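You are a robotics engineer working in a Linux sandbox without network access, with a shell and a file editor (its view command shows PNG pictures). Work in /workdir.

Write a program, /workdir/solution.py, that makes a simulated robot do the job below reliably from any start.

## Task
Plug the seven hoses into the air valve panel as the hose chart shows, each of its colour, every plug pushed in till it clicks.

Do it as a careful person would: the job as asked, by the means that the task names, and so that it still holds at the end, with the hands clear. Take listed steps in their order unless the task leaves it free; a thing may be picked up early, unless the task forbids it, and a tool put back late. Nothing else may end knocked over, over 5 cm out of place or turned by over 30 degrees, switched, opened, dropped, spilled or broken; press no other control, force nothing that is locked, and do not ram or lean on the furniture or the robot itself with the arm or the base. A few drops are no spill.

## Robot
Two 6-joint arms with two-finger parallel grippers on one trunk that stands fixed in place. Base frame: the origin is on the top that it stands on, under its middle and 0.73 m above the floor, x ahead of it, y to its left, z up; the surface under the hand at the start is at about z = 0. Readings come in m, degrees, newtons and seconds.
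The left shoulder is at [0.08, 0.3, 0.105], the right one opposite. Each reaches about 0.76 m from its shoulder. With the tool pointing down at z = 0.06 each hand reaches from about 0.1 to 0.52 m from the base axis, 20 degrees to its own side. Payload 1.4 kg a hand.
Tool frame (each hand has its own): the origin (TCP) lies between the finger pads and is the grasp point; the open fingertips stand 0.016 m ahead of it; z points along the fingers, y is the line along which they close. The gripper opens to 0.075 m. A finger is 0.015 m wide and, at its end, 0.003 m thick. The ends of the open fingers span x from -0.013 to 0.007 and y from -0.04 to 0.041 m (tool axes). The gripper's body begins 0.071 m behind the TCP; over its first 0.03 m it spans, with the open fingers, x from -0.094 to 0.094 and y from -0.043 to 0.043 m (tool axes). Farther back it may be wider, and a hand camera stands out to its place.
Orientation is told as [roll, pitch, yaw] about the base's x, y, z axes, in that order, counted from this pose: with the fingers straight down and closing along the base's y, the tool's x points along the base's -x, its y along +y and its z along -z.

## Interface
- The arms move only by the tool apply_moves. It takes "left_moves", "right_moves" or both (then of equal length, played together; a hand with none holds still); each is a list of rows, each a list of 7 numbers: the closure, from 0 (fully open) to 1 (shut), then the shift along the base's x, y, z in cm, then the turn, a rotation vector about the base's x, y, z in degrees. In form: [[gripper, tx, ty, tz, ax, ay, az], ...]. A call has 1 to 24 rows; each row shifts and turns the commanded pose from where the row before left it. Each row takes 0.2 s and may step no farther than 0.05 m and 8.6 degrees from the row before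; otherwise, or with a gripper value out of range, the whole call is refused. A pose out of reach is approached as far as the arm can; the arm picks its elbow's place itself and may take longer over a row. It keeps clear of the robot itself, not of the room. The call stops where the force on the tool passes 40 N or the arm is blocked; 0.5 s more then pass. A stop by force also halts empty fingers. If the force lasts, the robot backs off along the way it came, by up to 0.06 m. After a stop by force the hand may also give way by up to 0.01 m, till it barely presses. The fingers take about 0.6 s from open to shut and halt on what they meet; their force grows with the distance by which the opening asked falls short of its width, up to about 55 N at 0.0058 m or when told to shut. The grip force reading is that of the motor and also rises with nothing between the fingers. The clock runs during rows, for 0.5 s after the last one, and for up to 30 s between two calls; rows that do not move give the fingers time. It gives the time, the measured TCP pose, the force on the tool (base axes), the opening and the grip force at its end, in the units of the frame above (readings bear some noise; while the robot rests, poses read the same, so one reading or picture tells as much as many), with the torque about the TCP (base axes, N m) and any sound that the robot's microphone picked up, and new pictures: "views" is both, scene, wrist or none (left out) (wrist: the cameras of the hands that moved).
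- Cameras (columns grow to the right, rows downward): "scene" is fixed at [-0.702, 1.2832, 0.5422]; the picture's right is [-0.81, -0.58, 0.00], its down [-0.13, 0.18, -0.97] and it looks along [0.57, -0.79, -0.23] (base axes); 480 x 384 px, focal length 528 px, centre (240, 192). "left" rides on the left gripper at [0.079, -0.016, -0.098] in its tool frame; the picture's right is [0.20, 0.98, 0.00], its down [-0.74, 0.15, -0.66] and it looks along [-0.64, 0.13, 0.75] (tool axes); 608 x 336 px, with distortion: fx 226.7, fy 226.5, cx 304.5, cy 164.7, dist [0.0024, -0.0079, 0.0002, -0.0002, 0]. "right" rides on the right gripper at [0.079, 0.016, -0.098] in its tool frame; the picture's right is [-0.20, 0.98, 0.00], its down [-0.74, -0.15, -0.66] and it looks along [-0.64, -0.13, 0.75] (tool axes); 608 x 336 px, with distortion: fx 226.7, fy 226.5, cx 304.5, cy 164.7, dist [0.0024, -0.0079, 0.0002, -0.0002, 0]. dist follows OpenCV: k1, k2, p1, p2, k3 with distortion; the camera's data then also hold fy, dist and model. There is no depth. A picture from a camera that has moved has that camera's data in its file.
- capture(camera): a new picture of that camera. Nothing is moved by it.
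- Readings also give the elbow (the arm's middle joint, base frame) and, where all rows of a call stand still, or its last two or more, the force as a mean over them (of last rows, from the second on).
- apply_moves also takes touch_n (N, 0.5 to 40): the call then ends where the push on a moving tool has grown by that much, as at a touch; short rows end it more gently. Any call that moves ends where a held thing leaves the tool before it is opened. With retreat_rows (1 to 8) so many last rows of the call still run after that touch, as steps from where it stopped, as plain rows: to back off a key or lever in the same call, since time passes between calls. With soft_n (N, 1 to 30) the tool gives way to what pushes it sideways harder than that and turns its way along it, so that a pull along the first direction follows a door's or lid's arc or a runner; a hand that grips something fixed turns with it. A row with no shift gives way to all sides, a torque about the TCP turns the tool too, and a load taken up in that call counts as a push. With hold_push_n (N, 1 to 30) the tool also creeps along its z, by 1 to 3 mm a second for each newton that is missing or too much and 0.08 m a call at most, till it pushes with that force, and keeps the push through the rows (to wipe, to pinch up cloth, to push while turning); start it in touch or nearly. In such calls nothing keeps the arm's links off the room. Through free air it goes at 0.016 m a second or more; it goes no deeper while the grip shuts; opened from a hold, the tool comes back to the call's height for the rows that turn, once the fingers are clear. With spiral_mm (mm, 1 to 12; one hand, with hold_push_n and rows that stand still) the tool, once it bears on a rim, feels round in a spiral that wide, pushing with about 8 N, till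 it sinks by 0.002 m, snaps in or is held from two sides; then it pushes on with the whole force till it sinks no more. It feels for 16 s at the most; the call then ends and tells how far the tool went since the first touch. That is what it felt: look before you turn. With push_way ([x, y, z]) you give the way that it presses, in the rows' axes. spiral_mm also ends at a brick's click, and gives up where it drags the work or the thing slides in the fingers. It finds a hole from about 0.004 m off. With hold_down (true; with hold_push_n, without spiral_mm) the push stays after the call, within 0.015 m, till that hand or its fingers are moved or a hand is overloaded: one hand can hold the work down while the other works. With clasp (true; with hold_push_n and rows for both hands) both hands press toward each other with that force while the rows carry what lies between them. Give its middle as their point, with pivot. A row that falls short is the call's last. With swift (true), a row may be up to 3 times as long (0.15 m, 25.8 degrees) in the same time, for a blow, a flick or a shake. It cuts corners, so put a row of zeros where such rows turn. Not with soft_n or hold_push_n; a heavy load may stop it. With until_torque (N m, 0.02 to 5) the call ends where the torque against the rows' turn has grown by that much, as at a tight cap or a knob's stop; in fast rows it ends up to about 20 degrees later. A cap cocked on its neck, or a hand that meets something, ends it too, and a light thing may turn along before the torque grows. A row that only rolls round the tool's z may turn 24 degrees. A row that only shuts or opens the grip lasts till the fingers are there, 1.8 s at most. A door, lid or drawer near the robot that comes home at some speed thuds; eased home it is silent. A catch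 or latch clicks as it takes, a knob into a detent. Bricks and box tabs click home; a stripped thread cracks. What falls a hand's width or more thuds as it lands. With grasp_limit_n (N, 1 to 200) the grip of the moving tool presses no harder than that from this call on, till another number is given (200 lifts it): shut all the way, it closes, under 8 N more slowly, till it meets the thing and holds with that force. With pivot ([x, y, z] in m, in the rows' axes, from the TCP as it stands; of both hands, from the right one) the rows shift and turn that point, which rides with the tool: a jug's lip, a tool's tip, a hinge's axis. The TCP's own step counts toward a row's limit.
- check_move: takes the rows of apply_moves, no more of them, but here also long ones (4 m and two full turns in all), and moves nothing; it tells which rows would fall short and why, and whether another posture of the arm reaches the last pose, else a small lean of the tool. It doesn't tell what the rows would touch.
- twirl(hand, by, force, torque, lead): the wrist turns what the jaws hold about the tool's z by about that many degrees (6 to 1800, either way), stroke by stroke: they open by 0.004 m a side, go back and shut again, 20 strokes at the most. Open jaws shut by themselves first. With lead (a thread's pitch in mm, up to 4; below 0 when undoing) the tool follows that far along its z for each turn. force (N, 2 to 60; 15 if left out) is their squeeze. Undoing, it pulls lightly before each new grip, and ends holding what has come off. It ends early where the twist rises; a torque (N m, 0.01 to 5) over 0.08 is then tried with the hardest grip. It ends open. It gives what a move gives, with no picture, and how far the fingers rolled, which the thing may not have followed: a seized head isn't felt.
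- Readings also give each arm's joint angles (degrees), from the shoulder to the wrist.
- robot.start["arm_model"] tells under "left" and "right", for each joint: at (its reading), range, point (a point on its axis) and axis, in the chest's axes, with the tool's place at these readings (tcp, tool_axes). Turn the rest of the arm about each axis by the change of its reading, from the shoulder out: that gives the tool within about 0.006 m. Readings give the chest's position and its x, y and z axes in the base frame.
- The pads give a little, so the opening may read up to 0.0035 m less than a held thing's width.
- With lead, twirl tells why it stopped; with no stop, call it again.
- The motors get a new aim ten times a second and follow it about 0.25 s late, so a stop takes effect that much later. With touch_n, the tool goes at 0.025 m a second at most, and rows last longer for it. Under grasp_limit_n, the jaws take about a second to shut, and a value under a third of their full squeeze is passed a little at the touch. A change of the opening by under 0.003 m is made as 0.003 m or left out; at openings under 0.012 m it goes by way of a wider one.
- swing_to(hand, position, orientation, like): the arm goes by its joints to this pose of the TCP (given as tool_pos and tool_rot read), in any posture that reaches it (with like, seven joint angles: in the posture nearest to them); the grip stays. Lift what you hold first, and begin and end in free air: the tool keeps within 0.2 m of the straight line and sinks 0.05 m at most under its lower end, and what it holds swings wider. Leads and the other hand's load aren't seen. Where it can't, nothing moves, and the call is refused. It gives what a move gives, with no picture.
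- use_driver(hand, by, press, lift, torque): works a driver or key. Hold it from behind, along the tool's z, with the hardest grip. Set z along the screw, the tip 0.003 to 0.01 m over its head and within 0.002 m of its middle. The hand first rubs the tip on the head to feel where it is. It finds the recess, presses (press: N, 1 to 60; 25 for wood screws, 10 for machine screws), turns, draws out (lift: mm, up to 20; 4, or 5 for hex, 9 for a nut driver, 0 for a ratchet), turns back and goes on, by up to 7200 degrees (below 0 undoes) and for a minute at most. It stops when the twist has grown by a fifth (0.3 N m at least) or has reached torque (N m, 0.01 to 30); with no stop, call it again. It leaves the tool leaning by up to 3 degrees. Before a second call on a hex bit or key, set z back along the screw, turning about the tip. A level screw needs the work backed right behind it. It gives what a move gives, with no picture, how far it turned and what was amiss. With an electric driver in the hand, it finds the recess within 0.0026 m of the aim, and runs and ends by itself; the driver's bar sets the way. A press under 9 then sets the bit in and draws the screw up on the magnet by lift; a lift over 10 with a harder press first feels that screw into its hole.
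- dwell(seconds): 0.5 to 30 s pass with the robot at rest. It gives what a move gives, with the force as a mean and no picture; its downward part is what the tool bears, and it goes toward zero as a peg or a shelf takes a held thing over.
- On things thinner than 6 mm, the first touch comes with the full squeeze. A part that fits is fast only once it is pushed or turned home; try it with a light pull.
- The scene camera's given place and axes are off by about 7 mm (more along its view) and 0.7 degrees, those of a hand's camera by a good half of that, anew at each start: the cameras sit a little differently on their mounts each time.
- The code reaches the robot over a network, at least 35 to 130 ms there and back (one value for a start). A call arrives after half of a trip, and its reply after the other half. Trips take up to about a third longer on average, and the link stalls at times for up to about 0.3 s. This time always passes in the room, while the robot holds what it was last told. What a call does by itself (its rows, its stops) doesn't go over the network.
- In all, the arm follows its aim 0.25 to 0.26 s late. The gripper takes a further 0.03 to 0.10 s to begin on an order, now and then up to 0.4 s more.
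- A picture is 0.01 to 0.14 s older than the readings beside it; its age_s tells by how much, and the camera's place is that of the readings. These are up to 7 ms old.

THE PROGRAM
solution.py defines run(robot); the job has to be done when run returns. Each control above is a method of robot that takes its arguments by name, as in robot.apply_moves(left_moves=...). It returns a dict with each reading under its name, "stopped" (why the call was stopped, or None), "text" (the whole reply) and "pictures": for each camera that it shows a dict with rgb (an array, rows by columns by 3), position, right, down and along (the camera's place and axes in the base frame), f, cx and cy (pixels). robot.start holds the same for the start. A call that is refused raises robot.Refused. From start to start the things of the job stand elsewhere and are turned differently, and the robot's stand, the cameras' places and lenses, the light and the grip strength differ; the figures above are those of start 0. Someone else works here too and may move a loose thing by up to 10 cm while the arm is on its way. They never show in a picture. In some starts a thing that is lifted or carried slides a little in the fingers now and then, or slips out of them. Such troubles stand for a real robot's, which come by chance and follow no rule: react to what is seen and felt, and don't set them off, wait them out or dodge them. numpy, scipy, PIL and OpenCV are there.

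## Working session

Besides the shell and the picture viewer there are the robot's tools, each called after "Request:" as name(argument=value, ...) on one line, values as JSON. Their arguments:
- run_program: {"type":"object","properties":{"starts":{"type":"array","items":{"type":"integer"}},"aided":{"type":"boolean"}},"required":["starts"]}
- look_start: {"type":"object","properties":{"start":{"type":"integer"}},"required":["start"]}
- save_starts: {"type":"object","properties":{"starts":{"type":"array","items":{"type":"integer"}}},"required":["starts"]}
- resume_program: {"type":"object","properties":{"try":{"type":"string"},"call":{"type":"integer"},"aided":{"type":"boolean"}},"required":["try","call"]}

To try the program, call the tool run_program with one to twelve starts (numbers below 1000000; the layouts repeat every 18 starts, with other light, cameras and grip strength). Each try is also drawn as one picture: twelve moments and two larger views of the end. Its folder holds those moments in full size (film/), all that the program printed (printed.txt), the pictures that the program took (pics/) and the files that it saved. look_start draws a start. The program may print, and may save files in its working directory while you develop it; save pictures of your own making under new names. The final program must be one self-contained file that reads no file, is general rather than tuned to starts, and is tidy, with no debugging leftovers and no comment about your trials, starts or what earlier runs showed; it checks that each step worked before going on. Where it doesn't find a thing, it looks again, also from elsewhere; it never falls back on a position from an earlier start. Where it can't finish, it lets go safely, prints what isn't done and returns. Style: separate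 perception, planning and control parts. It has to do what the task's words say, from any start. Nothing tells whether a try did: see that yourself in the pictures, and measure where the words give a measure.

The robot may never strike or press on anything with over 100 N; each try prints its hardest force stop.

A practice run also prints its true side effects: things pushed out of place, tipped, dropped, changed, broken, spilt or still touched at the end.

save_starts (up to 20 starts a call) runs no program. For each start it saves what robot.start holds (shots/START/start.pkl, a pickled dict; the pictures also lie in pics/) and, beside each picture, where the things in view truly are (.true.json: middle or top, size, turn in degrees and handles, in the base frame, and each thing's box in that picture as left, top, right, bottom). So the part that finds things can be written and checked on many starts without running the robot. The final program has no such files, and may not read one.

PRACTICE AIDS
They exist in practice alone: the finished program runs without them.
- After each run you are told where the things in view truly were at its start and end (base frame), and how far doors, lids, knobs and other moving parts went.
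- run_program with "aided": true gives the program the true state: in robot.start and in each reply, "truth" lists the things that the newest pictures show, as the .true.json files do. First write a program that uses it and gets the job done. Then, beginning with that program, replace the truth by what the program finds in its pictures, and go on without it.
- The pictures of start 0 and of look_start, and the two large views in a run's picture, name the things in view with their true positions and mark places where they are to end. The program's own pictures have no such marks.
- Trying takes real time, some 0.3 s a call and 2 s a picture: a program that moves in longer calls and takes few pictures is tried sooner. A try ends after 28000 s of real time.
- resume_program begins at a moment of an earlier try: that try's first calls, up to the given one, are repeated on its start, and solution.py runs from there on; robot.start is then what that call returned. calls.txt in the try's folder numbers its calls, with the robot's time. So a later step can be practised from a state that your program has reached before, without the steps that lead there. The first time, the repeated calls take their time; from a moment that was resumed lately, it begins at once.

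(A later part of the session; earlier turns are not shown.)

```bash
cd /workdir && cat src/f_plan.py
```

```text
# ======================================================================================
# Planning: ways, viewpoints, grasps and insertions
# ======================================================================================

def joint_line(start, end, step=7.0):
    """Joint readings on the straight way to the end, without the start."""
    count = math.ceil(np.abs(end - start).max() / step)
    return [start + (end - start) * k / count for k in range(1, count + 1)]


def raised(kinematics, q, level):
    """Joint readings with the tool lifted to a level, leaning and drawing in where it has to."""
    tool = kinematics.forward(q)
    if tool.p[2] > level - 0.01:
        return q
    out = heading(-kinematics.sign * math.radians(q[0]))
    for lean, inward in sorted(grid(np.arange(0, 0.9, 0.15), np.arange(0, 0.2, 0.025)).tolist(),
                               key=lambda option: option[0] + 12 * option[1]):
        lifted = kinematics.inverse(Pose(np.r_[tool.p[:2], level] - inward * out,
                                         turn(np.cross(out, UP) * lean) @ tool.R))
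        if lifted is not None and kinematics.margin(lifted) > 1:
            return lifted
    return q


def plan_route(world, soft, side, start, end, opening, held, leash, lift):
    """The joint path that lifts, crosses and lowers the hand with the least risk, or None.

    leash is the socket and the length of a hose whose other plug is held; lift is the least level.
    """
    calibration, options = world.calibration, []
    kinematics = calibration.kinematics[side]
    for level in np.unique(np.maximum((0.0, 0.075, 0.1, 0.13, 0.17, 0.21, 0.26), lift)):
        stops = [start, raised(kinematics, start, level), raised(kinematics, end, level), end]
        if options and stops[1] is start and stops[2] is end:
            continue
        path = [q for a, b in zip(stops, stops[1:]) for q in joint_line(a, b)] or [end]
        checked = [q for a, b in zip(stops, stops[1:]) for q in joint_line(a, b, 4.0)][:-1]
        cost, least = 0.03 * len(checked), 1.0
        for q in checked:
            tool = calibration.tool(side, q)
            gap = world.clearance(side, tool, opening)
            if held is not None:
                gap = min(gap, world.gaps((tool @ held).apply([UP * STEM_END]))[0] - 0.004)
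            if leash is not None:
                cost += max(0.0, world.hose_needed(leash[0], tool @ held) + 0.02 - leash[1]) / 0.015
            cost += 3 * max(0.0, 1 - gap / 0.02) ** 2 + 0.3 * soft.cost(side, tool, opening, 0.02)
            least = min(least, gap)
        options.append((cost if least > -0.004 else np.inf, path))
    cost, path = min(options, key=lambda option: option[0])
    return path if cost < np.inf else None


class Viewpoints:
    """Poses of one hand from which to look, and the choice of the next one."""

    def __init__(self, world, side, lens):
        """lens is a view from this hand, with the open fingers cut out."""
        self.world, self.side = world, side
        self.lens, self.tools, joints = lens.at(Pose(np.zeros(3), np.eye(3))), [], []
        kinematics = world.calibration.kinematics[side]
        for swing, reach, z, roll, lean in grid(kinematics.sign * np.radians(np.arange(-78, 91, 12)),
                                                np.arange(0.15, 0.5, 0.055), (0.11, 0.15, 0.21), np.radians((-90, -45, 0, 45, 90)), (0.0, 0.45)):
            R = leaning(swing, lean) @ turn(UP * roll)
            tool = Pose(np.r_[kinematics.base[:2], z] + reach * heading(swing), R)
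            q = kinematics.inverse(tool)
            if q is not None and kinematics.margin(q) > 0:
                self.tools.append(tool)
                joints.append(q)
        cameras = [tool @ world.calibration.mount(side) for tool in self.tools]
        self.joints, self.eyes = np.array(joints), np.array([camera.p for camera in cameras])
        self.axes = np.array([camera.R for camera in cameras])

    def sight(self, points):
        """For each pose and point: whether it is in the picture, and the ray to it."""
        rays = points - self.eyes[:, None]
        return self.lens.shows(rays @ self.axes, border=20), rays

    def best(self, gains, q, soft):
        """The best worth and pose among those that are free, given what each would show."""
        worth = gains / (1 + np.abs(self.joints - q)[:, :5].max(1) / 120 + np.abs(self.joints - q)[:, 5] / 300)
        best = (0.0, None)
        for k in np.argsort(-worth)[:400]:
            tool = self.tools[k]
            if worth[k] <= best[0]:
                break
            if (self.world.calibration.margin(self.side, tool) > 3
                    and self.world.clearance(self.side, tool, FULL_OPENING) > 0.02):
                value = worth[k] / (1 + 4 * soft.cost(self.side, tool, FULL_OPENING, 0.02))
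                best = max(best, (value, tool), key=lambda option: option[0])
        return best

    def to_cover(self, points, weights, q, soft):
        """The pose that shows the most of these places on the table."""
        shown, rays = self.sight(points)
        steep = np.linalg.norm(rays, axis=2) < np.minimum(0.36, -2.0 * rays[..., 2])
        return self.best((shown & steep) @ weights, q, soft)

    def to_inspect(self, points, views, q, soft):
        """The pose that shows these points from near by and from a new side."""
        shown, rays = self.sight(points)
        gains = shown * np.minimum(1, 0.2 / np.linalg.norm(rays, axis=2)) ** 2
        for view in views:
            parallax = np.linalg.norm(unit(rays) - unit(points - view.pose.p), axis=2)
            gains *= np.where(view.shows(points), np.minimum(1, parallax / 0.8), 1)
        panel, boxes = self.world.calibration.panel, panel_boxes(tuple(self.world.seated))
        for k in np.nonzero(gains.any(1))[0]:
            gains[k] *= first_hit(boxes, panel.local(self.eyes[k]), rays[k] @ panel.R) > 0.98
        return self.best(gains.sum(1), q, soft)


@dataclass
class Grasp:
    """A way to take a plug: with which hand, along which line, and how it then lies in the tool."""
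    side: str
    plug: Plug
    closing: np.ndarray
    held: Pose

    @property
    def tool(self):
        return tool_for(self.plug.pose.p, self.plug.axis, self.closing, self.held)


@dataclass
class Insertion:
    """How a plug goes into a socket.

    A hose's first plug is brought in low from the outset, so that the other one trails to the landing.
    """
    socket: int
    closing: np.ndarray
    outset: Pose = None
    landing: np.ndarray = None

    def tool(self, world, held, height=BODY_HALF - STEM_END):
        """The tool's pose with the plug's tip this high over the socket's mouth."""
        return tool_for(world.mouth(self.socket) + UP * (height + STEM_END), -UP, self.closing, held)


class MouthSearch:
    """The odds of where a socket's mouth truly is, given where the plug's tip has missed it."""

    def __init__(self, seen):
        self.places = seen + grid(*[np.arange(-4, 4.1, 0.25) * MM] * 2, [0.0])
        self.odds = self.bell(seen, 0.0008) + 0.08 * self.bell(seen, 0.002)

    def bell(self, middle, width):
        return np.exp(-0.5 * (np.linalg.norm((self.places - middle)[:, :2], axis=1) / width) ** 2)

    def missed(self, place):
        self.odds *= 1 - 0.93 * np.minimum(1, 1.3 * self.bell(place, 0.0008))

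    def best(self):
        size = math.isqrt(len(self.odds))
        return self.places[cv2.GaussianBlur(self.odds.reshape(size, size), (0, 0), 2.5).argmax()]


@dataclass
class Swivel:
    """A push against a block's wall that turns the plug between the pads until it points down."""
    spot: np.ndarray
    inward: np.ndarray
    sense: int
    slope: float
    angle: float

    TIP_HEIGHT = 0.012

    def pose(self, world, held, share, gap=0.0):
        """The tool's pose, the plug in the tool and its tip when this share of the turn is done."""
        panel = world.calibration.panel
        inward, slope = panel.R @ self.inward, self.slope + share * (math.pi / 2 - self.slope)
        sin, cos = math.sin(slope), math.cos(slope)
        off = max(STEM_RADIUS * sin, 0.0068 * sin - (STEM_END - BODY_HALF) * cos) + gap
        tip = panel.apply(self.spot) - inward * off + UP * (self.TIP_HEIGHT + STEM_RADIUS * cos)
        held, axis = swivelled(held, (1 - share) * hold_angle(held) + share * self.angle), inward * cos - UP * sin
        return tool_for(tip - STEM_END * axis, axis, self.sense * skew(UP) @ inward, held), held, tip


class Planner:
    """Chooses how to bring a plug of one hose into one of the given sockets.

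    anchor is the socket that already holds the hose's other plug, if any. Each choice comes with a
    cost; daring adds chance to the costs, so that a new try differs from one that failed.
    """

    NO_LANDING = 8.0
    SPOTS = [(np.r_[a + (b - a) * t, 0.0], heading(wall[4])) for wall in WALLS for a, b in [(wall[:2], wall[2:4])]
             for t in np.linspace(0, 1, 2 + int(np.linalg.norm(b - a) / 0.025))]

    def __init__(self, world, colour, sockets, anchor, daring=0.0):
        self.world, self.sockets, self.anchor, self.length = world, sockets, anchor, HOSE_LENGTHS[colour]
        self.random, self.daring = np.random.default_rng(int(1000 * daring)), daring
        self.soft = SoftThings(world.soft_things())

    def pose_cost(self, side, tool, opening, soft, squeeze=0.0):
        margin = self.world.calibration.margin(side, tool)
        if margin < 3:
            return np.inf
        clearance = self.world.clearance(side, tool, opening) + squeeze
        if clearance < 0:
            return np.inf
        return (max(0.0, 1 - margin / 12) + max(0.0, 1 - clearance / 0.005) + soft.cost(side, tool, opening)
                + self.daring * self.random.random())

    def landing_cost(self, place, way):
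        """How hard it would be to take a plug that lay at this place and pointed this way."""
        world = self.world
        edge = box_distance(world.calibration.panel.local([place]), np.r_[PLATE, -1, 1][None])[0, 0]
        if edge < 0 or world.chart_gap(place[None])[0] < 0.06:
            return np.inf
        cost = 3 * max(0.0, 1 - edge / 0.05) + np.clip(
            1 - np.linalg.norm(self.soft.points - place, axis=1) / 0.06, 0, 1) @ self.soft.weights / 4
        for aside in (-0.03, 0.03):
            centre, closing = place + aside * np.cross(UP, way), np.cross(UP, way)
            tools = [tool_for(centre, unit(way - 0.2 * UP), sign * closing, holding(angle, END_HOLD))
                     for sign, angle in ((1, 3.0), (-1, 3.0), (1, 2.6), (-1, 2.6), (1, 0.2), (-1, 0.2))]
            cost += min([3.0] + [self.pose_cost(side, tool, PICK_OPENING, self.soft, 0.005) / 2
                                 for side in SIDES for tool in tools if tool.R[2, 2] < 0])
        return cost

    @functools.cache
    def landings(self, socket):
        """Where the free plug of a hose in this socket had best come to lie: costs and places."""
        mouth, trail, options = self.world.mouth(socket) * (1, 1, 0), self.length - TRAIL_SLACK, []
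        seated = np.array([self.world.mouth(n) * (1, 1, 0) for n in self.world.seated]).reshape(-1, 3) - mouth
        for angle, distance in grid(np.radians(np.arange(0, 360, 15)), np.arange(trail, 0.12, -0.045)):
            way = heading(angle)
            across = np.linalg.norm(seated - np.outer(np.clip(seated @ way, 0, distance), way), axis=1)
            place = mouth + distance * way + UP * 0.01
            options.append((self.landing_cost(place, way) + np.clip(1.5 - across / 0.03, 0, 1).sum(), place))
        return sorted((option for option in options if option[0] < np.inf), key=lambda option: option[0])

    def laid_out(self, side, held, insertion, tool):
        """The insertion with the best outset and landing for a hand now at this pose, with their cost."""
        mouth, base = self.world.mouth(insertion.socket), self.world.calibration.kinematics[side].base
        best = (np.inf, insertion)
        for cost, place in self.landings(insertion.socket):
            cost += 2 * np.linalg.norm(place - tool.p)
            for beyond in (0.04, 0.015, -0.01) if cost < best[0] else ():
                centre = place + beyond * unit((place - mouth) * (1, 1, 0)) + UP * 0.075
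                swing = np.angle(complex(*(centre - base)[:2]) / complex(*(mouth - base)[:2]))
                for lean in (0.0, 0.3, -0.3):
                    axis = turn(lean * unit(np.cross(centre - base, UP))) @ -UP
                    outset = tool_for(centre, axis, turn(UP * swing) @ insertion.closing, held)
                    total = cost + 20 * (0.04 - beyond) + abs(lean) + self.pose_cost(side, outset, 0.013, self.soft)
                    if total < best[0]:
                        best = (total, Insertion(insertion.socket, insertion.closing, outset, place))
        return best

    def socket_cost(self, socket):
        """What speaks against beginning a hose at this socket."""
        return 0.0 if self.anchor is not None else min([self.NO_LANDING] + [cost for cost, _ in self.landings(socket)])

    def insertions(self, side, held):
        """All ways to push this held plug home, with their costs."""
        options, kinematics = [], self.world.calibration.kinematics[side]
        for socket, angle in itertools.product(self.sockets, np.radians(np.arange(0, 360, 15))):
            insertion = Insertion(socket, heading(angle))
            tool = insertion.tool(self.world, held)
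            if self.world.calibration.margin(side, tool.shifted(0.03 * UP)) < 2:
                continue
            cost = self.pose_cost(side, tool, 0.025, self.soft)
            if cost < np.inf:
                _, at, axes = kinematics.chain(kinematics.inverse(tool))
                levers = np.cross(axes[3:], self.world.mouth(socket) - at[3:])[:, 2]
                options.append((cost + self.socket_cost(socket) + (np.linalg.norm(levers) / 0.07) ** 2, insertion))
        return options

    @functools.cache
    def insertion_cost(self, side, degrees):
        if not UPRIGHT[0] < math.radians(degrees) < UPRIGHT[1]:
            return np.inf
        return min((cost for cost, _ in self.insertions(side, holding(math.radians(degrees), END_HOLD))),
                   default=np.inf)

    def insertion(self, side, held, q):
        """The best insertion from these joint readings, with its cost."""
        kinematics, best = self.world.calibration.kinematics[side], (np.inf, np.inf, None)
        options = [(cost + ((kinematics.inverse(insertion.tool(self.world, held))[5] - q[5]) / 150) ** 2, cost, insertion)
                   for cost, insertion in self.insertions(side, held)]
        options.sort(key=lambda option: option[0])
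        for socket in self.sockets:
            for total, cost, insertion in [option for option in options if option[2].socket == socket][:3]:
                if self.anchor is None:
                    extra, insertion = self.laid_out(side, held, insertion, kinematics.forward(q))
                    total += min(extra, self.NO_LANDING) - self.socket_cost(socket)
                best = min(best, (total, cost, insertion), key=lambda option: option[0])
        return best[1:]

    @functools.cache
    def wall_cost(self, side, spot, sense, slope, degrees):
        """The cost of standing at a wall with the plug at this slope and at this angle in the tool."""
        swivel = Swivel(*self.SPOTS[spot], sense, math.radians(slope), 0.0)
        tool, held, _ = swivel.pose(self.world, holding(math.radians(degrees), END_HOLD), 0.0)
        if self.anchor is not None and self.world.hose_needed(self.anchor, tool @ held) > self.length - 0.025:
            return np.inf
        if self.world.calibration.margin(side, tool.shifted(0.03 * UP)) < 2:
            return np.inf
        return self.pose_cost(side, tool, 0.013, self.soft) + 0.5 * max(0.0, 0.9 + tool.R[2, 2]) / 0.1

    def swivels(self, side, degrees):
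        """All ways to stand a plug upright that lies at this angle in the tool; costs include the insertion."""
        options, sense = [], 1 if degrees > 85 else -1
        goal = self.world.mouth(min(self.sockets, key=self.socket_cost))
        for spot, slope in itertools.product(range(len(self.SPOTS)), (25, 40, 55)):
            start = self.wall_cost(side, spot, sense, slope, degrees)
            start += 3 * np.linalg.norm(self.world.calibration.panel.apply(self.SPOTS[spot][0]) - goal)
            for end in range(60, 111, 10):
                if start < np.inf and sense * (degrees - end) >= 15:
                    cost = start + self.insertion_cost(side, end) + 1.0
                    if cost < np.inf:
                        options.append((cost + self.wall_cost(side, spot, sense, 90, end),
                                        Swivel(*self.SPOTS[spot], sense, math.radians(slope), math.radians(end))))
        return [option for option in options if option[0] < np.inf]

    def swivel(self, side, held, q):
        """The best swivel from these joint readings, with its cost."""
        calibration = self.world.calibration

        def total(option):
            start = calibration.kinematics[side].inverse(option[1].pose(self.world, held, 0.0)[0])
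            return np.inf if start is None else option[0] + (np.abs(start - q).max() / 150) ** 2

        for cost, swivel in sorted(self.swivels(side, 5 * round(math.degrees(hold_angle(held)) / 5)), key=total):
            tools = [swivel.pose(self.world, held, share)[0] for share in np.linspace(0, 1, 6)]
            if all(calibration.margin(side, tool) > 1 and self.world.clearance(side, tool, 0.013) > -0.001
                   for tool in tools):
                return cost, swivel
        return np.inf, None

    @functools.cache
    def ending_cost(self, side, degrees):
        return min([self.insertion_cost(side, degrees)] + [cost for cost, _ in self.swivels(side, degrees)])

    def grasps(self, plug):
        """All ways to take the plug, with their costs."""
        hose = [] if self.anchor is None else self.world.hanging_hose(self.anchor, plug)
        soft, options = SoftThings(self.world.soft_things(plug) + hose), []
        for degrees, spin in itertools.product(range(-30, 211, 10), np.radians(np.arange(0, 360, 10))):
            closing = plug.pose.R @ heading(spin)
            for along in (END_HOLD, MIDDLE_HOLD) if 60 <= degrees <= 110 else (END_HOLD,):
                held = holding(math.radians(degrees), along)
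                tool = tool_for(plug.pose.p, plug.axis, closing, held)
                if tool.R[2, 2] > -0.7:
                    continue
                for side in SIDES:
                    cost = self.pose_cost(side, tool, PICK_OPENING, soft, 0.0055)
                    above = tool.shifted(0.04 * approach_way(plug, tool))
                    if cost < np.inf:
                        cost += 0.5 * self.pose_cost(side, above, PICK_OPENING, soft) + 0.5 * abs(closing[2])
                        options.append((cost + 0.5 * (along == END_HOLD), degrees, Grasp(side, plug, closing, held)))
        return options

    def grasp(self, plugs, extra):
        """The best grasp on any of the plugs; extra(grasp) is what else counts against it."""
        best = (np.inf, None)
        options = [(cost + extra(grasp), degrees, grasp) for plug in plugs for cost, degrees, grasp in self.grasps(plug)]
        for cost, degrees, grasp in sorted(options, key=lambda option: option[0]):
            if cost < best[0]:
                direct = hold_place(grasp.held) > END_HOLD + MM
                rest = (self.insertion_cost if direct else self.ending_cost)(grasp.side, degrees)
                best = min(best, (cost + rest, grasp), key=lambda option: option[0])
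        return best


def approach_way(plug, tool):
    """The direction from which the open fingers come to a plug."""
    return UP if abs(plug.axis[2]) < 0.4 else unit(UP - 2 * tool.R[:, 2])
```

```bash
cd /workdir && cat src/g_arm.py src/h_hand.py
```

```text
# ======================================================================================
# Control
# ======================================================================================

def read_pose(reply, side):
    R = Rotation.from_euler("xyz", reply[side + "_tool_rot"], degrees=True).as_matrix()
    return Pose(np.array(reply[side + "_tool_pos"]), R @ np.diag([-1.0, 1.0, -1.0]))


def line(start, end, step=0.03, angle=0.11):
    """Poses on the straight way to the end, without the start."""
    twist = start.twist_to(end)
    count = max(1, math.ceil(np.linalg.norm(twist[:3]) / step), math.ceil(np.linalg.norm(twist[3:]) / angle))
    return [start.moved(twist * k / count) for k in range(1, count + 1)]


class Arm:
    """Moves one tool to true poses; each joint is led by as much as its friction holds it back."""

    FRICTION = np.array([0.39, 0.88, 0.92, 0.72, 0.53, 0.54])
    STIFFNESS = np.radians([80.0, 80.0, 80.0, 10.0, 10.0, 10.0])
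    SHOULDER = np.eye(6)[1]

    def __init__(self, robot, side, calibration):
        self.robot, self.side, self.calibration = robot, side, calibration
        self.kinematics = calibration.kinematics[side]
        self.lead, self.load, self.closure, self.clicks = np.zeros(6), np.zeros(6), 0.0, 0
        self._read(robot.start)
        self.goal = self.q

    def _read(self, reply):
        self.reply = reply
        self.q = self.kinematics.inverse(read_pose(reply, self.side))
        self.width = reply[self.side + "_grip_width"]
        self.force = np.array(reply[self.side + "_contact_force"])
        self.clicks += "snap" in reply["text"] or "click" in reply["text"]
        self.calibration.arm_moved(self.side, self.q)

    @property
    def tool(self):
        return self.calibration.tool(self.side, self.q)

    def _rows(self, path, loads, eagerness):
        """Rows that lead the joints along a path, with the aim and the lead that they end on."""
        rows, lead, last = [], self.lead, self.goal
        aim = self.kinematics.forward(last + lead + self.load)
        for q, load in zip(path, loads):
            lead = np.clip(lead + eagerness * (q - last), -self.FRICTION, self.FRICTION)
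            last = q
            for pose in line(aim, self.kinematics.forward(q + lead + load), 0.048, 0.145):
                twist = aim.twist_to(pose)
                rows.append([self.closure, *(twist[:3] * 100), *np.degrees(twist[3:])])
                aim = pose
        return rows, lead

    def load_for(self, q, point, force):
        """How far the joints' aims must lie ahead for the tool to press with a force at a point."""
        _, at, axes = self.kinematics.chain(q)
        return np.cross(axes, point - at) @ force / self.STIFFNESS

    def send(self, rows, **options):
        moves = {self.side + "_moves": [[float(v) for v in row] for row in rows]}
        self._read(self.robot.apply_moves(**moves, **options))
        return self.reply

    def still(self, count=1):
        return [[self.closure, 0, 0, 0, 0, 0, 0]] * count

    def follow(self, path, loads=None, rest=2, touching=False, eagerness=8, **options):
        """Runs through joint readings; returns why it was stopped, or None.

        In free air it starts from where the arm is; in touch, from where it was last aimed.
        """
        if not touching:
            self.goal = self.q
        loads = [np.zeros(6)] * len(path) if loads is None else loads
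        rows, self.lead = self._rows(path, loads, eagerness)
        rows += self.still(rest)
        self.goal, self.load = path[-1], loads[-1]
        for first in range(0, len(rows), 24):
            stopped = self.send(rows[first:first + 24], **options)["stopped"]
            if stopped:
                self.goal, self.load = self.q, np.zeros(6)
                if "now the measured one" in stopped:
                    self.lead = np.zeros(6)
                return stopped
        return None

    def dip_way(self, point):
        """How a point of the tool moves for each degree that the shoulder alone lowers it."""
        _, at, axes = self.kinematics.chain(self.q)
        return np.cross(axes[1], point - at[1]) * math.pi / 180

    def dip(self, point, depth, force, touching=False):
        """Lowers a point by the shoulder alone, with the other joints at ease, so that it keeps its way."""
        start = self.goal if touching else self.q
        step = self.SHOULDER * (depth / -self.dip_way(point)[2] + self.load_for(self.q, point, -force * UP))
        self.follow([start + step * share for share in (0.2, 0.5, 1)], [(self.SHOULDER - 1) * self.lead] * 3,
                    rest=1, touching=touching, eagerness=1e4)

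    def rise(self, point, height):
        """Ends a dip and lifts the point by this much."""
        shoulder = self.q + height / self.dip_way(point)[2]
        self.follow([np.where(self.SHOULDER, shoulder, self.goal)], [self.load], rest=1, touching=True, eagerness=1e4)

    def nudge(self, point, twist):
        """Shifts and turns a point a little before a dip, with as few joints reversing as can be."""
        _, at, axes = self.kinematics.chain(self.q)
        weights, way = np.diag([1, 1, 0.35, 0.02, 0.02, 0.005]), self.dip_way(point)
        weights[:2, 2] = -way[:2] / way[2]
        effect = math.pi / 180 * weights @ np.vstack([np.cross(axes, point - at).T, axes.T])
        doubt, options = (effect ** 2).sum(0), []
        for used in grid(*[(0, 1)] * 6):
            step = np.linalg.solve((effect * used).T @ (effect * used) + np.diag(0.06 * doubt),
                                   (effect * used).T @ weights @ twist)
            turning = np.abs(np.sign(step) - self.lead / self.FRICTION) * used
            options.append((((effect @ step - weights @ twist) ** 2).sum()
                            + doubt @ (0.06 * step ** 2 + 0.01 * turning ** 2 + 0.015 * used), step * used))
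        step = min(options, key=lambda option: option[0])[1]
        self.follow([self.q + step], [-self.lead * (step == 0)], rest=1, eagerness=1e4)

    def grip(self, opening, force=200):
        self.closure = 1 - opening / FULL_OPENING
        self.send(self.still(), grasp_limit_n=force)

    def picture(self):
        """What the hand's camera shows past the gripper, posed in the tool frame."""
        view = View(self.robot.capture(camera=self.side)["pictures"][self.side]).at(self.calibration.mount(self.side))
        return view.cut_off(gripper_horizon(view, self.side, self.width))


class Trouble(Exception):
    """A step has not worked out."""


class Hand:
    """What one arm can do: travel, look, and take, stand up, insert and put back a plug."""

    LIGHT_GRIP = 5
    # Where the plug's tip is set down on a socket's collar, across and along the fingers.
    COLLAR_SPOTS = np.array([(5, 0), (-5, 0), (0, 5), (5, 0)]) * MM
    # Steps of a push: how far the plug's tip is aimed under the socket's mouth, the force, and a lean.
    PUSH = ([(0.005, 1, 0, 0)] * 2
            + [(0.007, 4, 0, 0), (0.009, 8, 0, 0), (0.011, 12, 0, 0), (0.012, 16, 0, 0), (0.014, 20, 0, 0)])
    FIRM_PUSH = [(0.015, 24, 0, 0), (0.015, 27, 0, 0)]
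    WOBBLE = [(0.014, 24, 0.045 * math.cos(a), 0.045 * math.sin(a)) for a in np.arange(12) * math.pi / 5] + FIRM_PUSH

    def __init__(self, arm, world):
        self.arm, self.world, self.side, self.calibration = arm, world, arm.side, world.calibration
        self.held = self.grasp = self.leash = self.viewpoints = None

    def joints(self, tool):
        q = self.calibration.joints(self.side, tool)
        if q is None or self.arm.kinematics.margin(q) < -1:
            raise Trouble("a pose is out of reach")
        return q

    def run(self, path, **options):
        stopped = self.arm.follow(path, **options)
        if stopped or np.abs(self.arm.q - path[-1]).max() > 6:
            raise Trouble(f"the {self.side} arm was held up")

    def glide(self, tool, step=0.015, **options):
        self.run([self.joints(pose) for pose in line(self.arm.tool, tool, step)], **options)

    def settle(self, tool, tolerance):
        for _ in range(4):
            if np.linalg.norm((self.arm.tool.p - tool.p) * (1, 1, 0.4)) > tolerance:
                self.glide(tool)

    def feel_down(self, tool, step=0.004):
        """Goes towards a pose until something is touched; returns whether it was."""
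        path = [self.joints(pose) for pose in line(self.arm.tool, tool, step)]
        return bool(self.arm.follow(path, rest=0, touch_n=3))

    def back_off(self, shift):
        """Eases any push, then moves by as much of the shift as is in reach."""
        tool = self.arm.tool
        poses = itertools.takewhile(lambda pose: self.calibration.margin(self.side, pose) > 0,
                                    line(tool, tool.shifted(shift), 0.012))
        self.arm.follow([self.arm.q] + [self.joints(pose) for pose in poses], touching=True)

    def travel(self, tool, things, opening=None, lift=0.0):
        """Goes to a pose through free air, keeping off these soft things as far as can be."""
        if opening is not None:
            self.arm.closure = 1 - opening / FULL_OPENING
        width = 0.013 if self.held is not None else round(FULL_OPENING * (1 - self.arm.closure), 3)
        path = plan_route(self.world, SoftThings(things), self.side, self.arm.q, self.joints(tool), width,
                          self.held, self.leash, lift)
        if path is None:
            raise Trouble(f"no free way for the {self.side} hand")
        self.run(path)

    def look(self):
        """A view from this hand, after the panel in it has been used to tell where the hand is."""
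        view = self.arm.picture()
        self.calibration.see_panel(self.side, self.arm.q, view, tuple(self.world.seated))
        return view.at(self.calibration.camera(self.side, self.arm.q))

    def find_again(self, grasp, drop=0.0):
        """Updates the grasp from a new view; drop is how much higher the hand was reckoned than it is."""
        view = self.look()
        plug = refind_plug(view.at(view.pose.shifted(-drop * UP)), grasp.plug)
        if plug is not None:
            grasp.plug.pose = plug.pose
        return plug is not None

    def take(self, grasp, things):
        """Takes a plug and lifts it."""
        way = approach_way(grasp.plug, grasp.tool)
        self.travel(grasp.tool.shifted(0.045 * way), things, PICK_OPENING)
        if not self.find_again(grasp):
            self.world.forget(grasp.plug)
            raise Trouble(f"the {grasp.plug.colour} plug is no longer where it was")
        for correction in range(3):
            drop = self.reach_for(grasp, way)
            if correction == 2 or not self.find_again(grasp, drop):
                break
            error = grasp.tool.p - self.arm.tool.p
            if np.linalg.norm((error - grasp.closing * 0.6 * (error @ grasp.closing))[:2]) < 0.0025:
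                break
        if self.arm.tool.p[2] - drop > grasp.tool.p[2] + 0.006:
            raise Trouble("the fingers did not get down to the plug")
        self.arm.grip(0.0)
        if not 0.0105 < self.arm.width < 0.0155:
            raise Trouble("the fingers did not close on the plug's body")
        seen = self.arm.tool.shifted(-drop * UP).inverse() @ grasp.plug.pose
        self.held = Pose(seen.p * (1, 0, 1), spin_frame(seen.R[:, 2] * (1, 0, 1), np.array([0.0, 1.0, 0.0])))
        self.grasp = grasp
        self.back_off(0.04 * UP)

    def reach_for(self, grasp, way):
        """Brings the open fingers round the plug; returns the hand's error in height, if it touched."""
        room = self.world.clearance(self.side, grasp.tool, PICK_OPENING)
        if room > 0.002:
            self.glide(grasp.tool, 0.008)
            self.settle(grasp.tool, 0.002)
            return 0.0
        above = grasp.tool.shifted(-room * UP + 0.008 * way)
        if np.linalg.norm(self.arm.tool.p - above.p) < 0.02:
            self.back_off(0.006 * UP)
        self.glide(above, 0.008)
        if not self.feel_down(grasp.tool.shifted(-(room + 0.012) * UP)):
            return 0.0
        return self.world.clearance(self.side, self.arm.tool, PICK_OPENING)

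    @property
    def tip(self):
        return (self.arm.tool @ self.held).apply(UP * STEM_END)

    def measure_held(self, view, miss):
        """Measures how the plug lies between the fingers; keeps what was known where it is hidden."""
        if self.arm.width < 0.0095:
            raise Trouble("the plug has slipped out")
        view = view.at(self.calibration.mount(self.side))
        held, clear = fit_held_plug(view, self.grasp.plug.colour, self.held, miss)
        if held is None or (clear and not -0.0155 < hold_place(held) < 0.003):
            raise Trouble("the plug does not sit well in the fingers")
        upright = UPRIGHT[0] < hold_angle(held) < UPRIGHT[1]
        self.held = held if clear or not upright else slid_to(view, self.held, miss)

    def see_held(self):
        self.measure_held(self.look(), off_pads)

    def see_held_again(self):
        """The same for a plug whose distance from the camera is already known."""
        eye, before = self.calibration.mount(self.side).p, self.held

        def distance(held):
            return np.linalg.norm(held.apply(UP * BODY_HALF) - eye)

        self.measure_held(self.look(), lambda held: distance(held) - distance(before))

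    def see_pressed(self):
        """A view, and the tool's pose by that view, while a push bends the arm."""
        view, calibration = self.arm.picture(), self.calibration.strained(self.side)
        calibration.see_panel(self.side, self.arm.q, view, tuple(self.world.seated))
        return view, calibration.tool(self.side, self.arm.q)

    def stand_up(self, swivel, things):
        """Turns the plug between the pads against a wall until it points straight down."""
        self.travel(swivel.pose(self.world, self.held, 0.0, 0.008)[0].shifted(0.025 * UP), things)
        before = hold_angle(self.held)
        self.see_held()
        if abs(hold_angle(self.held) - before) > 0.3:
            return
        self.arm.grip(0.0, self.LIGHT_GRIP)
        self.glide(swivel.pose(self.world, self.held, 0.0, 0.006)[0], 0.008)
        inward, path, loads = self.calibration.panel.R @ swivel.inward, [], []
        for share, gap, force in ([(0, 0.003, 0), (0, 0, 1.5), (0, 0, 2.5), (0, 0, 2.5)]
                                  + [(share, 0, 2.5) for share in np.linspace(0, 1, 17)[1:]] + [(1, 0, 3.5)]):
            tool, held, tip = swivel.pose(self.world, self.held, share, gap)
            path.append(self.joints(tool))
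            loads.append(self.arm.load_for(path[-1], tip, inward * force))
        self.run(path, loads=loads)
        self.held = held
        self.arm.grip(0.0)
        self.back_off(0.035 * UP - 0.008 * inward)
        self.see_held()

    def hover(self, target, height, tolerance):
        """Brings the plug's tip to a height from which a dip sets it on a point."""
        for count in range(5):
            way, lean = self.arm.dip_way(self.tip), np.cross(UP, (self.arm.tool @ self.held).R[:, 2])
            error = target + way / way[2] * height - self.tip
            aside = np.linalg.norm(error - way / way[2] * error[2])
            if aside < tolerance * (1 + 0.2 * count) and -0.005 < error[2] < 0.7 * height:
                return
            self.arm.nudge(self.tip, np.r_[error, unit(lean) * max(0.0, np.linalg.norm(lean) - 0.035)])

    def dip(self, depth, force, touching=False):
        """Sets the plug's tip down; returns how far it then seems to be under the socket's mouth."""
        self.arm.dip(self.tip, depth + (0 if touching else self.tip[2] - COLLAR_TOP), force, touching)
        return COLLAR_TOP - self.tip[2]

    def rise(self, height):
        self.arm.rise(self.tip, COLLAR_TOP + height - self.tip[2])

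    def gauge(self, spot):
        """Rests the plug's tip on a collar, which tells how far it is from the camera; False if it is not felt."""
        self.hover(spot, 0.006, 0.001)
        if abs(self.dip(0.005, 3)) > 0.005:
            self.rise(0.008)
            self.see_held()
            return False
        view, tool = self.see_pressed()
        self.measure_held(view, lambda held: (tool @ held).apply(UP * STEM_END)[2] - COLLAR_TOP)
        self.rise(0.004)
        return True

    def peck(self, socket):
        """Sets the tip down where the mouth most likely is, again and again; returns whether the stem sank in."""
        self.hover(self.world.mouth(socket), 0.003, 0.0015)
        self.look()
        search = MouthSearch(self.world.mouth(socket))
        for _ in range(7):
            self.hover(search.best(), 0.003, 0.0005)
            depth, landed = self.dip(0.003, 2.5), self.tip
            if not -0.0005 < depth < 0.0008 and (depth > 0.0033 or self.dip(0.001, 6, True) > 0.003):
                return True
            search.missed(landed)
            self.rise(0.0035)
        return False

    def find_mouth(self, insertion):
        """Feels for the socket until the stem sinks in."""
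        for spot in self.COLLAR_SPOTS @ [insertion.closing, np.cross(insertion.closing, UP)]:
            if self.gauge(self.world.mouth(insertion.socket) + spot) and self.peck(insertion.socket):
                return
        self.back_off(0.03 * UP)
        raise Trouble(f"the mouth of socket {insertion.socket} was not found")

    def press(self, entry, steps, touching=True):
        """Holds the plug upright about its tip, which has entered at this place, and pushes it down."""
        path, loads = [], []
        for depth, force, *lean in steps:
            axis = unit(np.r_[lean, -1])
            path.append(self.joints(tool_for(entry.p - depth * UP - STEM_END * axis, axis, entry.R[:, 0], self.held)))
            loads.append(self.arm.load_for(path[-1], entry.p, -UP * force))
        self.arm.follow(path, loads, rest=1, touching=touching)

    def push_home(self):
        """Pushes a plug whose stem has entered till it clicks, then eases off; returns whether it did."""
        entry, clicks = Pose(np.r_[self.tip[:2], COLLAR_TOP], (self.arm.tool @ self.held).R), self.arm.clicks
        self.press(entry, self.PUSH, False)
        if self.arm.clicks == clicks:
            self.press(entry, self.FIRM_PUSH)
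        if self.arm.clicks == clicks:
            self.press(entry, [(0.008, 3, 0, 0)])
            self.see_held_again()
            self.press(entry, self.PUSH[3:] + self.WOBBLE)
        self.press(entry, [(0.013, 0, 0, 0)])
        return self.arm.clicks > clicks

    def insert(self, insertion, things):
        """Pushes the plug into the socket till it clicks; returns False if it has to be planned anew."""
        if insertion.outset is not None:
            self.travel(insertion.outset, things, lift=HANGING_HEIGHT)
        self.travel(insertion.tool(self.world, self.held, 0.014).shifted(0.005 * insertion.closing), things)
        self.see_held()
        if min(self.calibration.margin(self.side, insertion.tool(self.world, self.held, height))
               for height in (0.006, -0.014)) < 1:
            return False
        self.find_mouth(insertion)
        if not self.push_home():
            self.back_off(0.04 * UP)
            raise Trouble(f"the plug did not click in socket {insertion.socket}")
        self.release()
        return True

    def release(self):
        self.arm.grip(0.025)
        self.held = self.grasp = self.leash = None
        self.back_off(0.045 * unit(UP - self.arm.tool.R[:, 2]))

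    def put_back(self, things):
        """Sets a plug that is still held down where it was taken, or else where the hand is, and lets go."""
        if self.held is not None and self.arm.width > 0.003:
            try:
                self.travel(self.grasp.tool.shifted(0.04 * UP), things)
                self.feel_down(self.arm.tool.shifted(-0.045 * UP))
            except Trouble:
                pass
        self.release()
```

```bash
cd /workdir && cat src/i_job.py && cat dev/t10.py dev/lib.py dev/lg.sh dev/ed.py v/p.sh
```

```text
# ======================================================================================
# The job
# ======================================================================================

class Job:
    TRIES = 9

    def __init__(self, robot):
        start = robot.start
        kinematics = {side: Kinematics(side, start["arm_model"][side], start["chest position"]) for side in SIDES}
        mounts = {side: read_pose(start, side).inverse() @ View(start["pictures"][side]).pose for side in SIDES}
        self.robot, self.calibration = robot, Calibration(kinematics, mounts)
        self.world = World(self.calibration)
        self.hands = {side: Hand(Arm(robot, side, self.calibration), self.world) for side in SIDES}
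        self.active, self.lost_at = None, None

    # ---------------------------------------------------------------- moving about

    def rest_pose(self, side):
        kinematics = self.calibration.kinematics[side]
        swing = kinematics.sign * 0.8
        return Pose(np.r_[kinematics.base[:2], 0.19] + 0.22 * heading(swing), leaning(swing, 0.4))

    def use(self, side, things):
        """The hand of that side, after the other one has made room."""
        if self.active not in (None, side):
            self.hands[self.active].travel(self.rest_pose(self.active), things)
        self.active = side
        return self.hands[side]

    def look_from_best(self, choose, things, least):
        """The view from the pose that choose(viewpoints, joints, soft things) likes best, or None."""
        soft, options = SoftThings(things), []
        for side, hand in self.hands.items():
            worth, tool = choose(hand.viewpoints, hand.arm.q, soft)
            options.append((worth * (1.0 if side == self.active else 0.6), side, tool))
        worth, side, tool = max(options, key=lambda option: option[0])
        if worth <= least:
            return None
        hand = self.use(side, things)
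        hand.travel(tool, things, FULL_OPENING)
        return self.take_in(hand.look())

    # ---------------------------------------------------------------- finding things

    def take_in(self, view):
        """Notes the chart in a view and drops the plugs that have gone; returns it without the panel."""
        world = self.world
        view = view.behind(self.calibration.panel, panel_boxes(tuple(world.seated)))
        for dot in find_chart_dots(view, self.calibration.panel):
            world.dot = dot if world.dot is None else (world.dot + dot) / 2
        for plug in list(world.plugs):
            around = plug.pose.p + grid((-0.01, 0, 0.01), (-0.01, 0, 0.01), [0.0])
            if (shows_well(view.of(plug.colour), around).all()
                    and fullness(view, plug.colour, around, 0.004).max() < 0.3):
                world.forget(plug)
        return view

    def on_table(self, points):
        """Which points lie where a plug can lie on the table and be reached."""
        reach = np.linalg.norm(points[:, None, :2] - POSTS[1:, :2], axis=2).min(1)
        return (points[:, 0] > 0.0) & (reach < 0.68) & (self.world.gaps(points) > 0.003)

    def note_lying(self, view):
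        for colour in COLOURS:
            for plug in find_lying_plugs(view, colour, self.on_table):
                if plug.score > 0.85:
                    self.world.note(plug)

    def find_panel(self):
        """Looks over the table with both hands until the panel's edges are matched; returns the views."""
        shots = []
        for swings in ((-0.6,), (-1.1, 0.0), (0.5,)):
            for side, hand in self.hands.items():
                arm = hand.arm
                for swing in np.multiply(swings, arm.kinematics.sign):
                    tool = Pose(np.r_[arm.kinematics.base[:2], 0.14] + 0.3 * heading(swing), leaning(swing, 0.0))
                    hand.run(joint_line(arm.q, arm.kinematics.inverse(tool)))
                    view = arm.picture()
                    shots.append((*search_panel(view.at(self.calibration.camera(side, arm.q))), side, arm.q, view))
                hand.run(joint_line(arm.q, arm.kinematics.inverse(self.rest_pose(side))))
            shots.sort(key=lambda shot: -shot[0])
            self.calibration.place_panel(shots[0][1])
            views, matched = [], 0
            for _, _, side, q, view in shots:
                self.calibration.arm_moved(side, q)
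                matched = max(matched, self.calibration.see_panel(side, q, view, ()))
                views.append(view.at(self.calibration.camera(side, q)))
            if shots[0][0] > 150 and matched > 130:
                return views
        raise Trouble("the valve panel was not found")

    def survey(self, enough, views=(), middle=None):
        """Looks over the table round the panel, or round a point, until enough() or all is seen."""
        places = grid(np.arange(0.06, 0.7, 0.03), np.arange(-0.81, 0.82, 0.03), [BODY_FLAT])
        if middle is None:
            distance = box_distance(self.calibration.panel.local(places), np.r_[PLATE, -1, 1][None])[:, 0]
            weights = np.exp(-(distance / 0.16) ** 2)
        else:
            weights = np.exp(-(np.linalg.norm(places - middle, axis=1) / 0.13) ** 2)
        keep = self.on_table(places) & (weights > 0.02)
        places, weights, views = places[keep], weights[keep], list(views)
        for _ in range(16):
            for view in views:
                self.note_lying(view)
                weights[np.all([shows_well(view, places + shift) for shift in 0.015 * np.r_[np.eye(3), -np.eye(3)]],
                               axis=0)] *= 0.1
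            if enough():
                return
            views = [self.look_from_best(lambda poses, q, soft: poses.to_cover(places, weights, q, soft),
                                         self.world.soft_things(), 0.2)]
            if views[0] is None:
                return

    def scan(self, colour, middle, radius, likely, anchor=None):
        """A plug of this colour, in any posture within a radius, that is not among the known ones."""
        world, views = self.world, []
        things = world.soft_things() + ([] if anchor is None else world.hanging_hose(anchor))
        around = middle * (1, 1, 0) + np.array([r * heading(a) + UP * z for r in np.array([0.25, 0.5, 0.8]) * radius
                                                for a in np.arange(12) * math.pi / 6 for z in (0.01, 0.045)])
        near = likely * (1, 1, 0) + grid((-0.04, 0, 0.04), (-0.04, 0, 0.04), [0.015])
        places, plug = near, None

        def allowed(points):
            known = np.array([other.pose.p for other in world.loose(colour)] + [(9.0, 9.0, 9.0)])
            return ((world.gaps(points) > 0.003) & (np.linalg.norm((points - middle)[:, :2], axis=1) < radius)
                    & (cKDTree(known).query(points)[0] > 0.018))

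        def likelihood(candidate):
            if anchor is None:
                return candidate.score
            ties = np.mean([joined(view, colour, world.seat(anchor).p, candidate.pose.p) for view in views])
            return candidate.score + ties - 10 * max(0.0, world.hose_needed(anchor, candidate.pose) - HOSE_LENGTHS[colour])

        for count in range(1, 10):
            free = places[world.gaps(places) > 0.002]
            view = self.look_from_best(lambda poses, q, soft: poses.to_inspect(free, views, q, soft), things, 0.0)
            if view is None:
                break
            views.append(view)
            if count > 1:
                plug = max(find_plugs(views, colour, allowed, middle, radius), key=likelihood, default=None)
            if plug is None:
                places = near if count < 3 else around
                continue
            places = plug.pose.apply(np.outer((-0.012, 0.0, 0.012), UP))
            if sum(view.of(colour).shows(places).all() for view in views) >= 3 or (plug.score > 0.9 and count > 1):
                break
        return plug

    def candidates(self, colour, anchor):
        """The plugs from which the next one is to be taken."""
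        world = self.world
        if anchor is not None:
            plug = self.scan(colour, world.mouth(anchor), HOSE_LENGTHS[colour] - 0.05, self.lost_at, anchor)
            if plug is None:
                world.forget(*world.loose(colour))
                raise Trouble(f"the other plug of the hose in socket {anchor} was not found")
            return [plug]
        if self.lost_at is not None:
            count = len(world.loose(colour))
            self.survey(lambda: len(world.loose(colour)) > count, middle=self.lost_at)
            plug = None if len(world.loose(colour)) > count else self.scan(colour, self.lost_at, 0.18, self.lost_at)
            if plug is not None:
                world.note(plug)
            self.lost_at = None
        if not world.loose(colour):
            self.survey(lambda: world.loose(colour))
        if not world.loose(colour):
            self.lost_at = self.calibration.panel.p
            raise Trouble(f"no loose {colour} plug was found")
        return world.loose(colour)

    # ---------------------------------------------------------------- plugging

    def plug_in(self, colour, sockets, anchor, daring):
        """Brings one plug of a hose into one of the sockets."""
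        world = self.world
        plugs = self.candidates(colour, anchor)
        planner = Planner(world, colour, sockets, anchor, daring)
        goal = world.mouth(min(sockets, key=planner.socket_cost))
        _, grasp = planner.grasp(plugs, lambda option: 5 * np.linalg.norm(option.plug.pose.p - goal)
                                 + 0.4 * (option.side != self.active))
        if grasp is None:
            raise Trouble(f"no {colour} plug can be reached")
        partner = world.partner(grasp.plug)
        things = world.soft_things() + ([] if anchor is None else world.hanging_hose(anchor, grasp.plug))
        hand = self.use(grasp.side, things)
        self.lost_at = grasp.plug.pose.p
        hand.take(grasp, things)
        world.forget(grasp.plug, partner)
        hand.leash = None if anchor is None else (anchor, HOSE_LENGTHS[colour])
        planner, things = Planner(world, colour, sockets, anchor, daring), world.soft_things()
        for _ in range(4):
            cost, insertion = planner.insertion(hand.side, hand.held, hand.arm.q)
            swivel_cost, swivel = planner.swivel(hand.side, hand.held, hand.arm.q)
            if swivel_cost < cost:
                hand.stand_up(swivel, things)
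            elif insertion is None:
                break
            elif hand.insert(insertion, things):
                world.seated[insertion.socket] = colour
                self.lost_at = insertion.landing
                return
        raise Trouble("the plug could not be brought upright")

    def connect(self, colour, sockets):
        """Plugs one hose in at both ends, trying anew after any trouble."""
        failures = 0
        while failures < self.TRIES:
            empty = [n for n in sockets if n not in self.world.seated]
            if not empty:
                return
            anchor = next((n for n in sockets if n not in empty), None)
            if anchor is not None and self.lost_at is None:
                self.lost_at = self.world.mouth(anchor)
            try:
                self.plug_in(colour, empty, anchor, 0.4 * failures)
            except (Trouble, self.robot.Refused) as trouble:
                failures += 1
                print(f"Hose {sockets[0]}-{sockets[1]}: {trouble}; trying again.")
                self.recover()
        self.lost_at = None

    def recover(self):
        hand = self.hands[self.active or SIDES[0]]
        holding_plug = hand.held is not None
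        hand.put_back(self.world.soft_things())
        if holding_plug:
            self.lost_at = hand.arm.tool.p

    def prepare(self):
        for side, hand in self.hands.items():
            self.calibration.see_fingers(side, View(self.robot.start["pictures"][side]), hand.arm.width)
        views = [self.take_in(view) for view in self.find_panel()]
        for side, hand in self.hands.items():
            lens = View(self.robot.start["pictures"][side]).at(self.calibration.mount(side))
            hand.viewpoints = Viewpoints(self.world, side, lens.cut_off(gripper_horizon(lens, side, FULL_OPENING)))
        self.survey(lambda: len(self.world.plugs) >= 2 * len(CHART), views)

    def run(self):
        self.prepare()
        for colour, *sockets in CHART:
            self.connect(colour, sockets)
        self.hands[self.active].travel(self.rest_pose(self.active), self.world.soft_things())


def run(robot):
    Job(robot).run()
exec(open('dev/lib.py').read())
PL=pickle.load(open('dev/plugs.pkl','rb'))
D=math.degrees
for s in map(int,sys.argv[1:]):
    st,cal,W,T=calibrated(s); w=World(cal)
    dots=[d for v in W for d in find_chart_dots(v,cal.panel)]
    w.dot=np.median(dots,0) if dots else None
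    w.plugs=[Plug(c,Pose(p,R)) for c,p,R in PL[s]]
    print('==',s,len(dots),w.dot,np.std(dots,0),len(w.plugs),len(w.pairs()))
    for colour,a,b in CHART:
        t=time.time(); P=Planner(w,colour,(a,b),None)
        goal=w.mouth(a)
        cost,g=P.grasp(w.loose(colour),lambda g:3*np.linalg.norm(g.plug.pose.p-goal))
        if g is None: print('   ',colour,a,'NONE',[p.pose.p.round(2) for p in w.loose(colour)]); continue
        q=cal.joints(g.side,g.tool); c2,sw=P.swivel(g.side,g.held,q)
        o=w.partner(g.plug)
        if sw is None: print('   ',colour,a,'NOSWIVEL'); continue
        tool,held,tip=sw.pose(w,g.held,1.0); c3,ins=P.insertion(g.side,held,cal.joints(g.side,tool),0 if o is None else np.sign(g.closing@(o.pose.p-g.plug.pose.p)))
        print('   ',colour,a,'%.1f'%cost,g.side,g.plug.pose.p[:2],'phi %.0f cz %.2f'%(D(hold_angle(g.held)),g.closing[2]),'| wall',(sw.spot[:2]*1000).round(),sw.sense,'%.0f>%.0f'%(D(sw.slope),D(sw.angle)),'| ins',ins.socket,'%.1f'%c3,'h %.0f'%(D(math.atan2(ins.closing[1],ins.closing[0]))-90),'%.1fs'%(time.time()-t))
        w.plugs=[p for p in w.plugs if p not in (g.plug,o)]; w.seated[a]=w.seated[b]=colour
import pickle,glob,sys,time,json
exec(''.join(open(f).read() for f in sorted(glob.glob('/workdir/src/[a-z]_*.py'))))
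np.set_printoptions(suppress=True,precision=2,linewidth=170)
def rq(r,h): return np.delete(np.array(r[h+'_joint angles']),2)
def rpose(r,h): return Pose(np.array(r[h+'_tool_pos']),Rotation.from_euler('xyz',r[h+'_tool_rot'],degrees=True).as_matrix()@np.diag([-1.,1,-1]))
import types
_m=types.ModuleType('<run_path>'); _m.__dict__.update(globals()); sys.modules['<run_path>']=_m
def loadck(p): return pickle.load(open('/workdir/runs/'+p,'rb'))
def calls(run): return {c[0]:c for c in pickle.load(open(f'/workdir/runs/{run}/calls.pkl','rb'))}
def zoom(view,centre,half,sc,marks=(),flip=True):
    "crop around a 3D point; marks = list of (points3d, bgr)"
    c=np.rint(view.project(centre)).astype(int); hw,hh=(half,half) if np.isscalar(half) else half
    M=np.array([[sc,0,-(c[0]-hw)*sc+(sc-1)/2],[0,sc,-(c[1]-hh)*sc+(sc-1)/2]],float)
    im=cv2.warpAffine(np.ascontiguousarray(view.rgb[...,::-1]),M,(int(2*hw*sc),int(2*hh*sc)),flags=cv2.INTER_CUBIC)
    for pts,col in marks:
        for p in view.project(np.atleast_2d(pts)):
            q=M@np.r_[p,1]; cv2.circle(im,(int(round(q[0])),int(round(q[1]))),1,col,-1)
    return im[::-1,::-1].copy() if flip else im
def plugpts(view,P):
    pts=plug_outline(view,P)[0]
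    ring=np.array([heading(a) for a in np.arange(12)*np.pi/6])*STEM_RADIUS+UP*STEM_END
    return P.apply(np.vstack([pts,ring]))
def held_at(p,phi):
    a=np.array([math.cos(phi),0,math.sin(phi)]); y=np.array([0,1.,0]); return Pose(np.array(p,float),np.column_stack([np.cross(y,a),y,a]))
def survey(s):
    st,o=pickle.load(open(glob.glob(f'/workdir/runs/0[12][019]_start{s}/survey.pkl')[0],'rb'))
    kin={h:Kinematics(h,st['arm_model'][h],st['chest position']) for h in SIDES}
    mounts={h:read_pose(st,h).inverse()@View(st['pictures'][h]).pose for h in SIDES}
    cal=Calibration(kin,mounts)
    for h in SIDES: assert cal.see_fingers(h,View(st['pictures'][h]),0.075)
    V=[];T={}
    for h,q,w,pic,tr in o:
        v=View(pic); v=v.cut_off(gripper_horizon(v.at(cal.mount(h)),h,w)); V.append((h,q,v))
        for t in tr: T[(t['name'],tuple(np.round(t['centre'],2)))]=t
    return st,cal,V,list(T.values())
def calibrated(s):
    st,cal,V,T=survey(s); cal.state,cal.covariance,cal.last_q=pickle.load(open('/workdir/dev/cals.pkl','rb'))[s]
    W=[]
    for h,q,v in V:
        cal.arm_moved(h,q); cal.see_panel(h,q,v,()); W.append(v.at(cal.camera(h,q)))
    return st,cal,W,T
def loadall(f):
    out=[]
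    with open(f,'rb') as h:
        while True:
            try: out.append(pickle.load(h))
            except EOFError: return out
def revive(v):
    w=View(dict(rgb=v.rgb,right=v.pose.R[:,0],down=v.pose.R[:,1],along=v.pose.R[:,2],position=v.pose.p,f=v.focal[0],fy=v.focal[1],cx=v.centre[0],cy=v.centre[1],dist=v.dist))
    return w.cut_off(np.where(v.horizon,np.inf,0)) if v.horizon.dtype==bool else w.cut_off(v.horizon)
#!/bin/bash
# lg.sh run [from] [n]
grep -v -e "travel" -e "look moved" -e "changed by as much" -e "the force on the tool chan" /workdir/runs/$1/dev.txt | awk -v f=${2:-0} '{n=substr($1,2)+0; if(n>=f)print}' | cut -c1-${W:-175} | head -${3:-200}
def sub(p,*pairs):
    s=open(p).read()
    for a,b in zip(pairs[::2],pairs[1::2]):
        assert s.count(a)==1,(p,a,s.count(a)); s=s.replace(a,b)
    open(p,'w').write(s)
def between(p,a,b,new):
    s=open(p).read(); i=s.index(a); j=s.index(b,i) if b else len(s); open(p,'w').write(s[:i]+new+s[j:])
A,B,C,Dd,E_,F,G,H,I=['/workdir/src/'+n+'.py' for n in 'a_model b_geometry c_track d_plug e_world f_plan g_arm h_hand i_job'.split()]
#!/bin/bash
# p.sh run ncols scale crop calls... 
r=$(ls -d /workdir/runs/$1* | head -1); nc=$2; sc=$3; crop=$4; shift 4; f=""
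for n in "$@"; do p=$(ls $r/p$(printf %04d $n)_*.jpg); if [ "$crop" = "-" ]; then f="$f $p"; else f="$f $p:$crop"; fi; done
python3 /workdir/v/show.py /workdir/v/a.png $nc $sc $f
```

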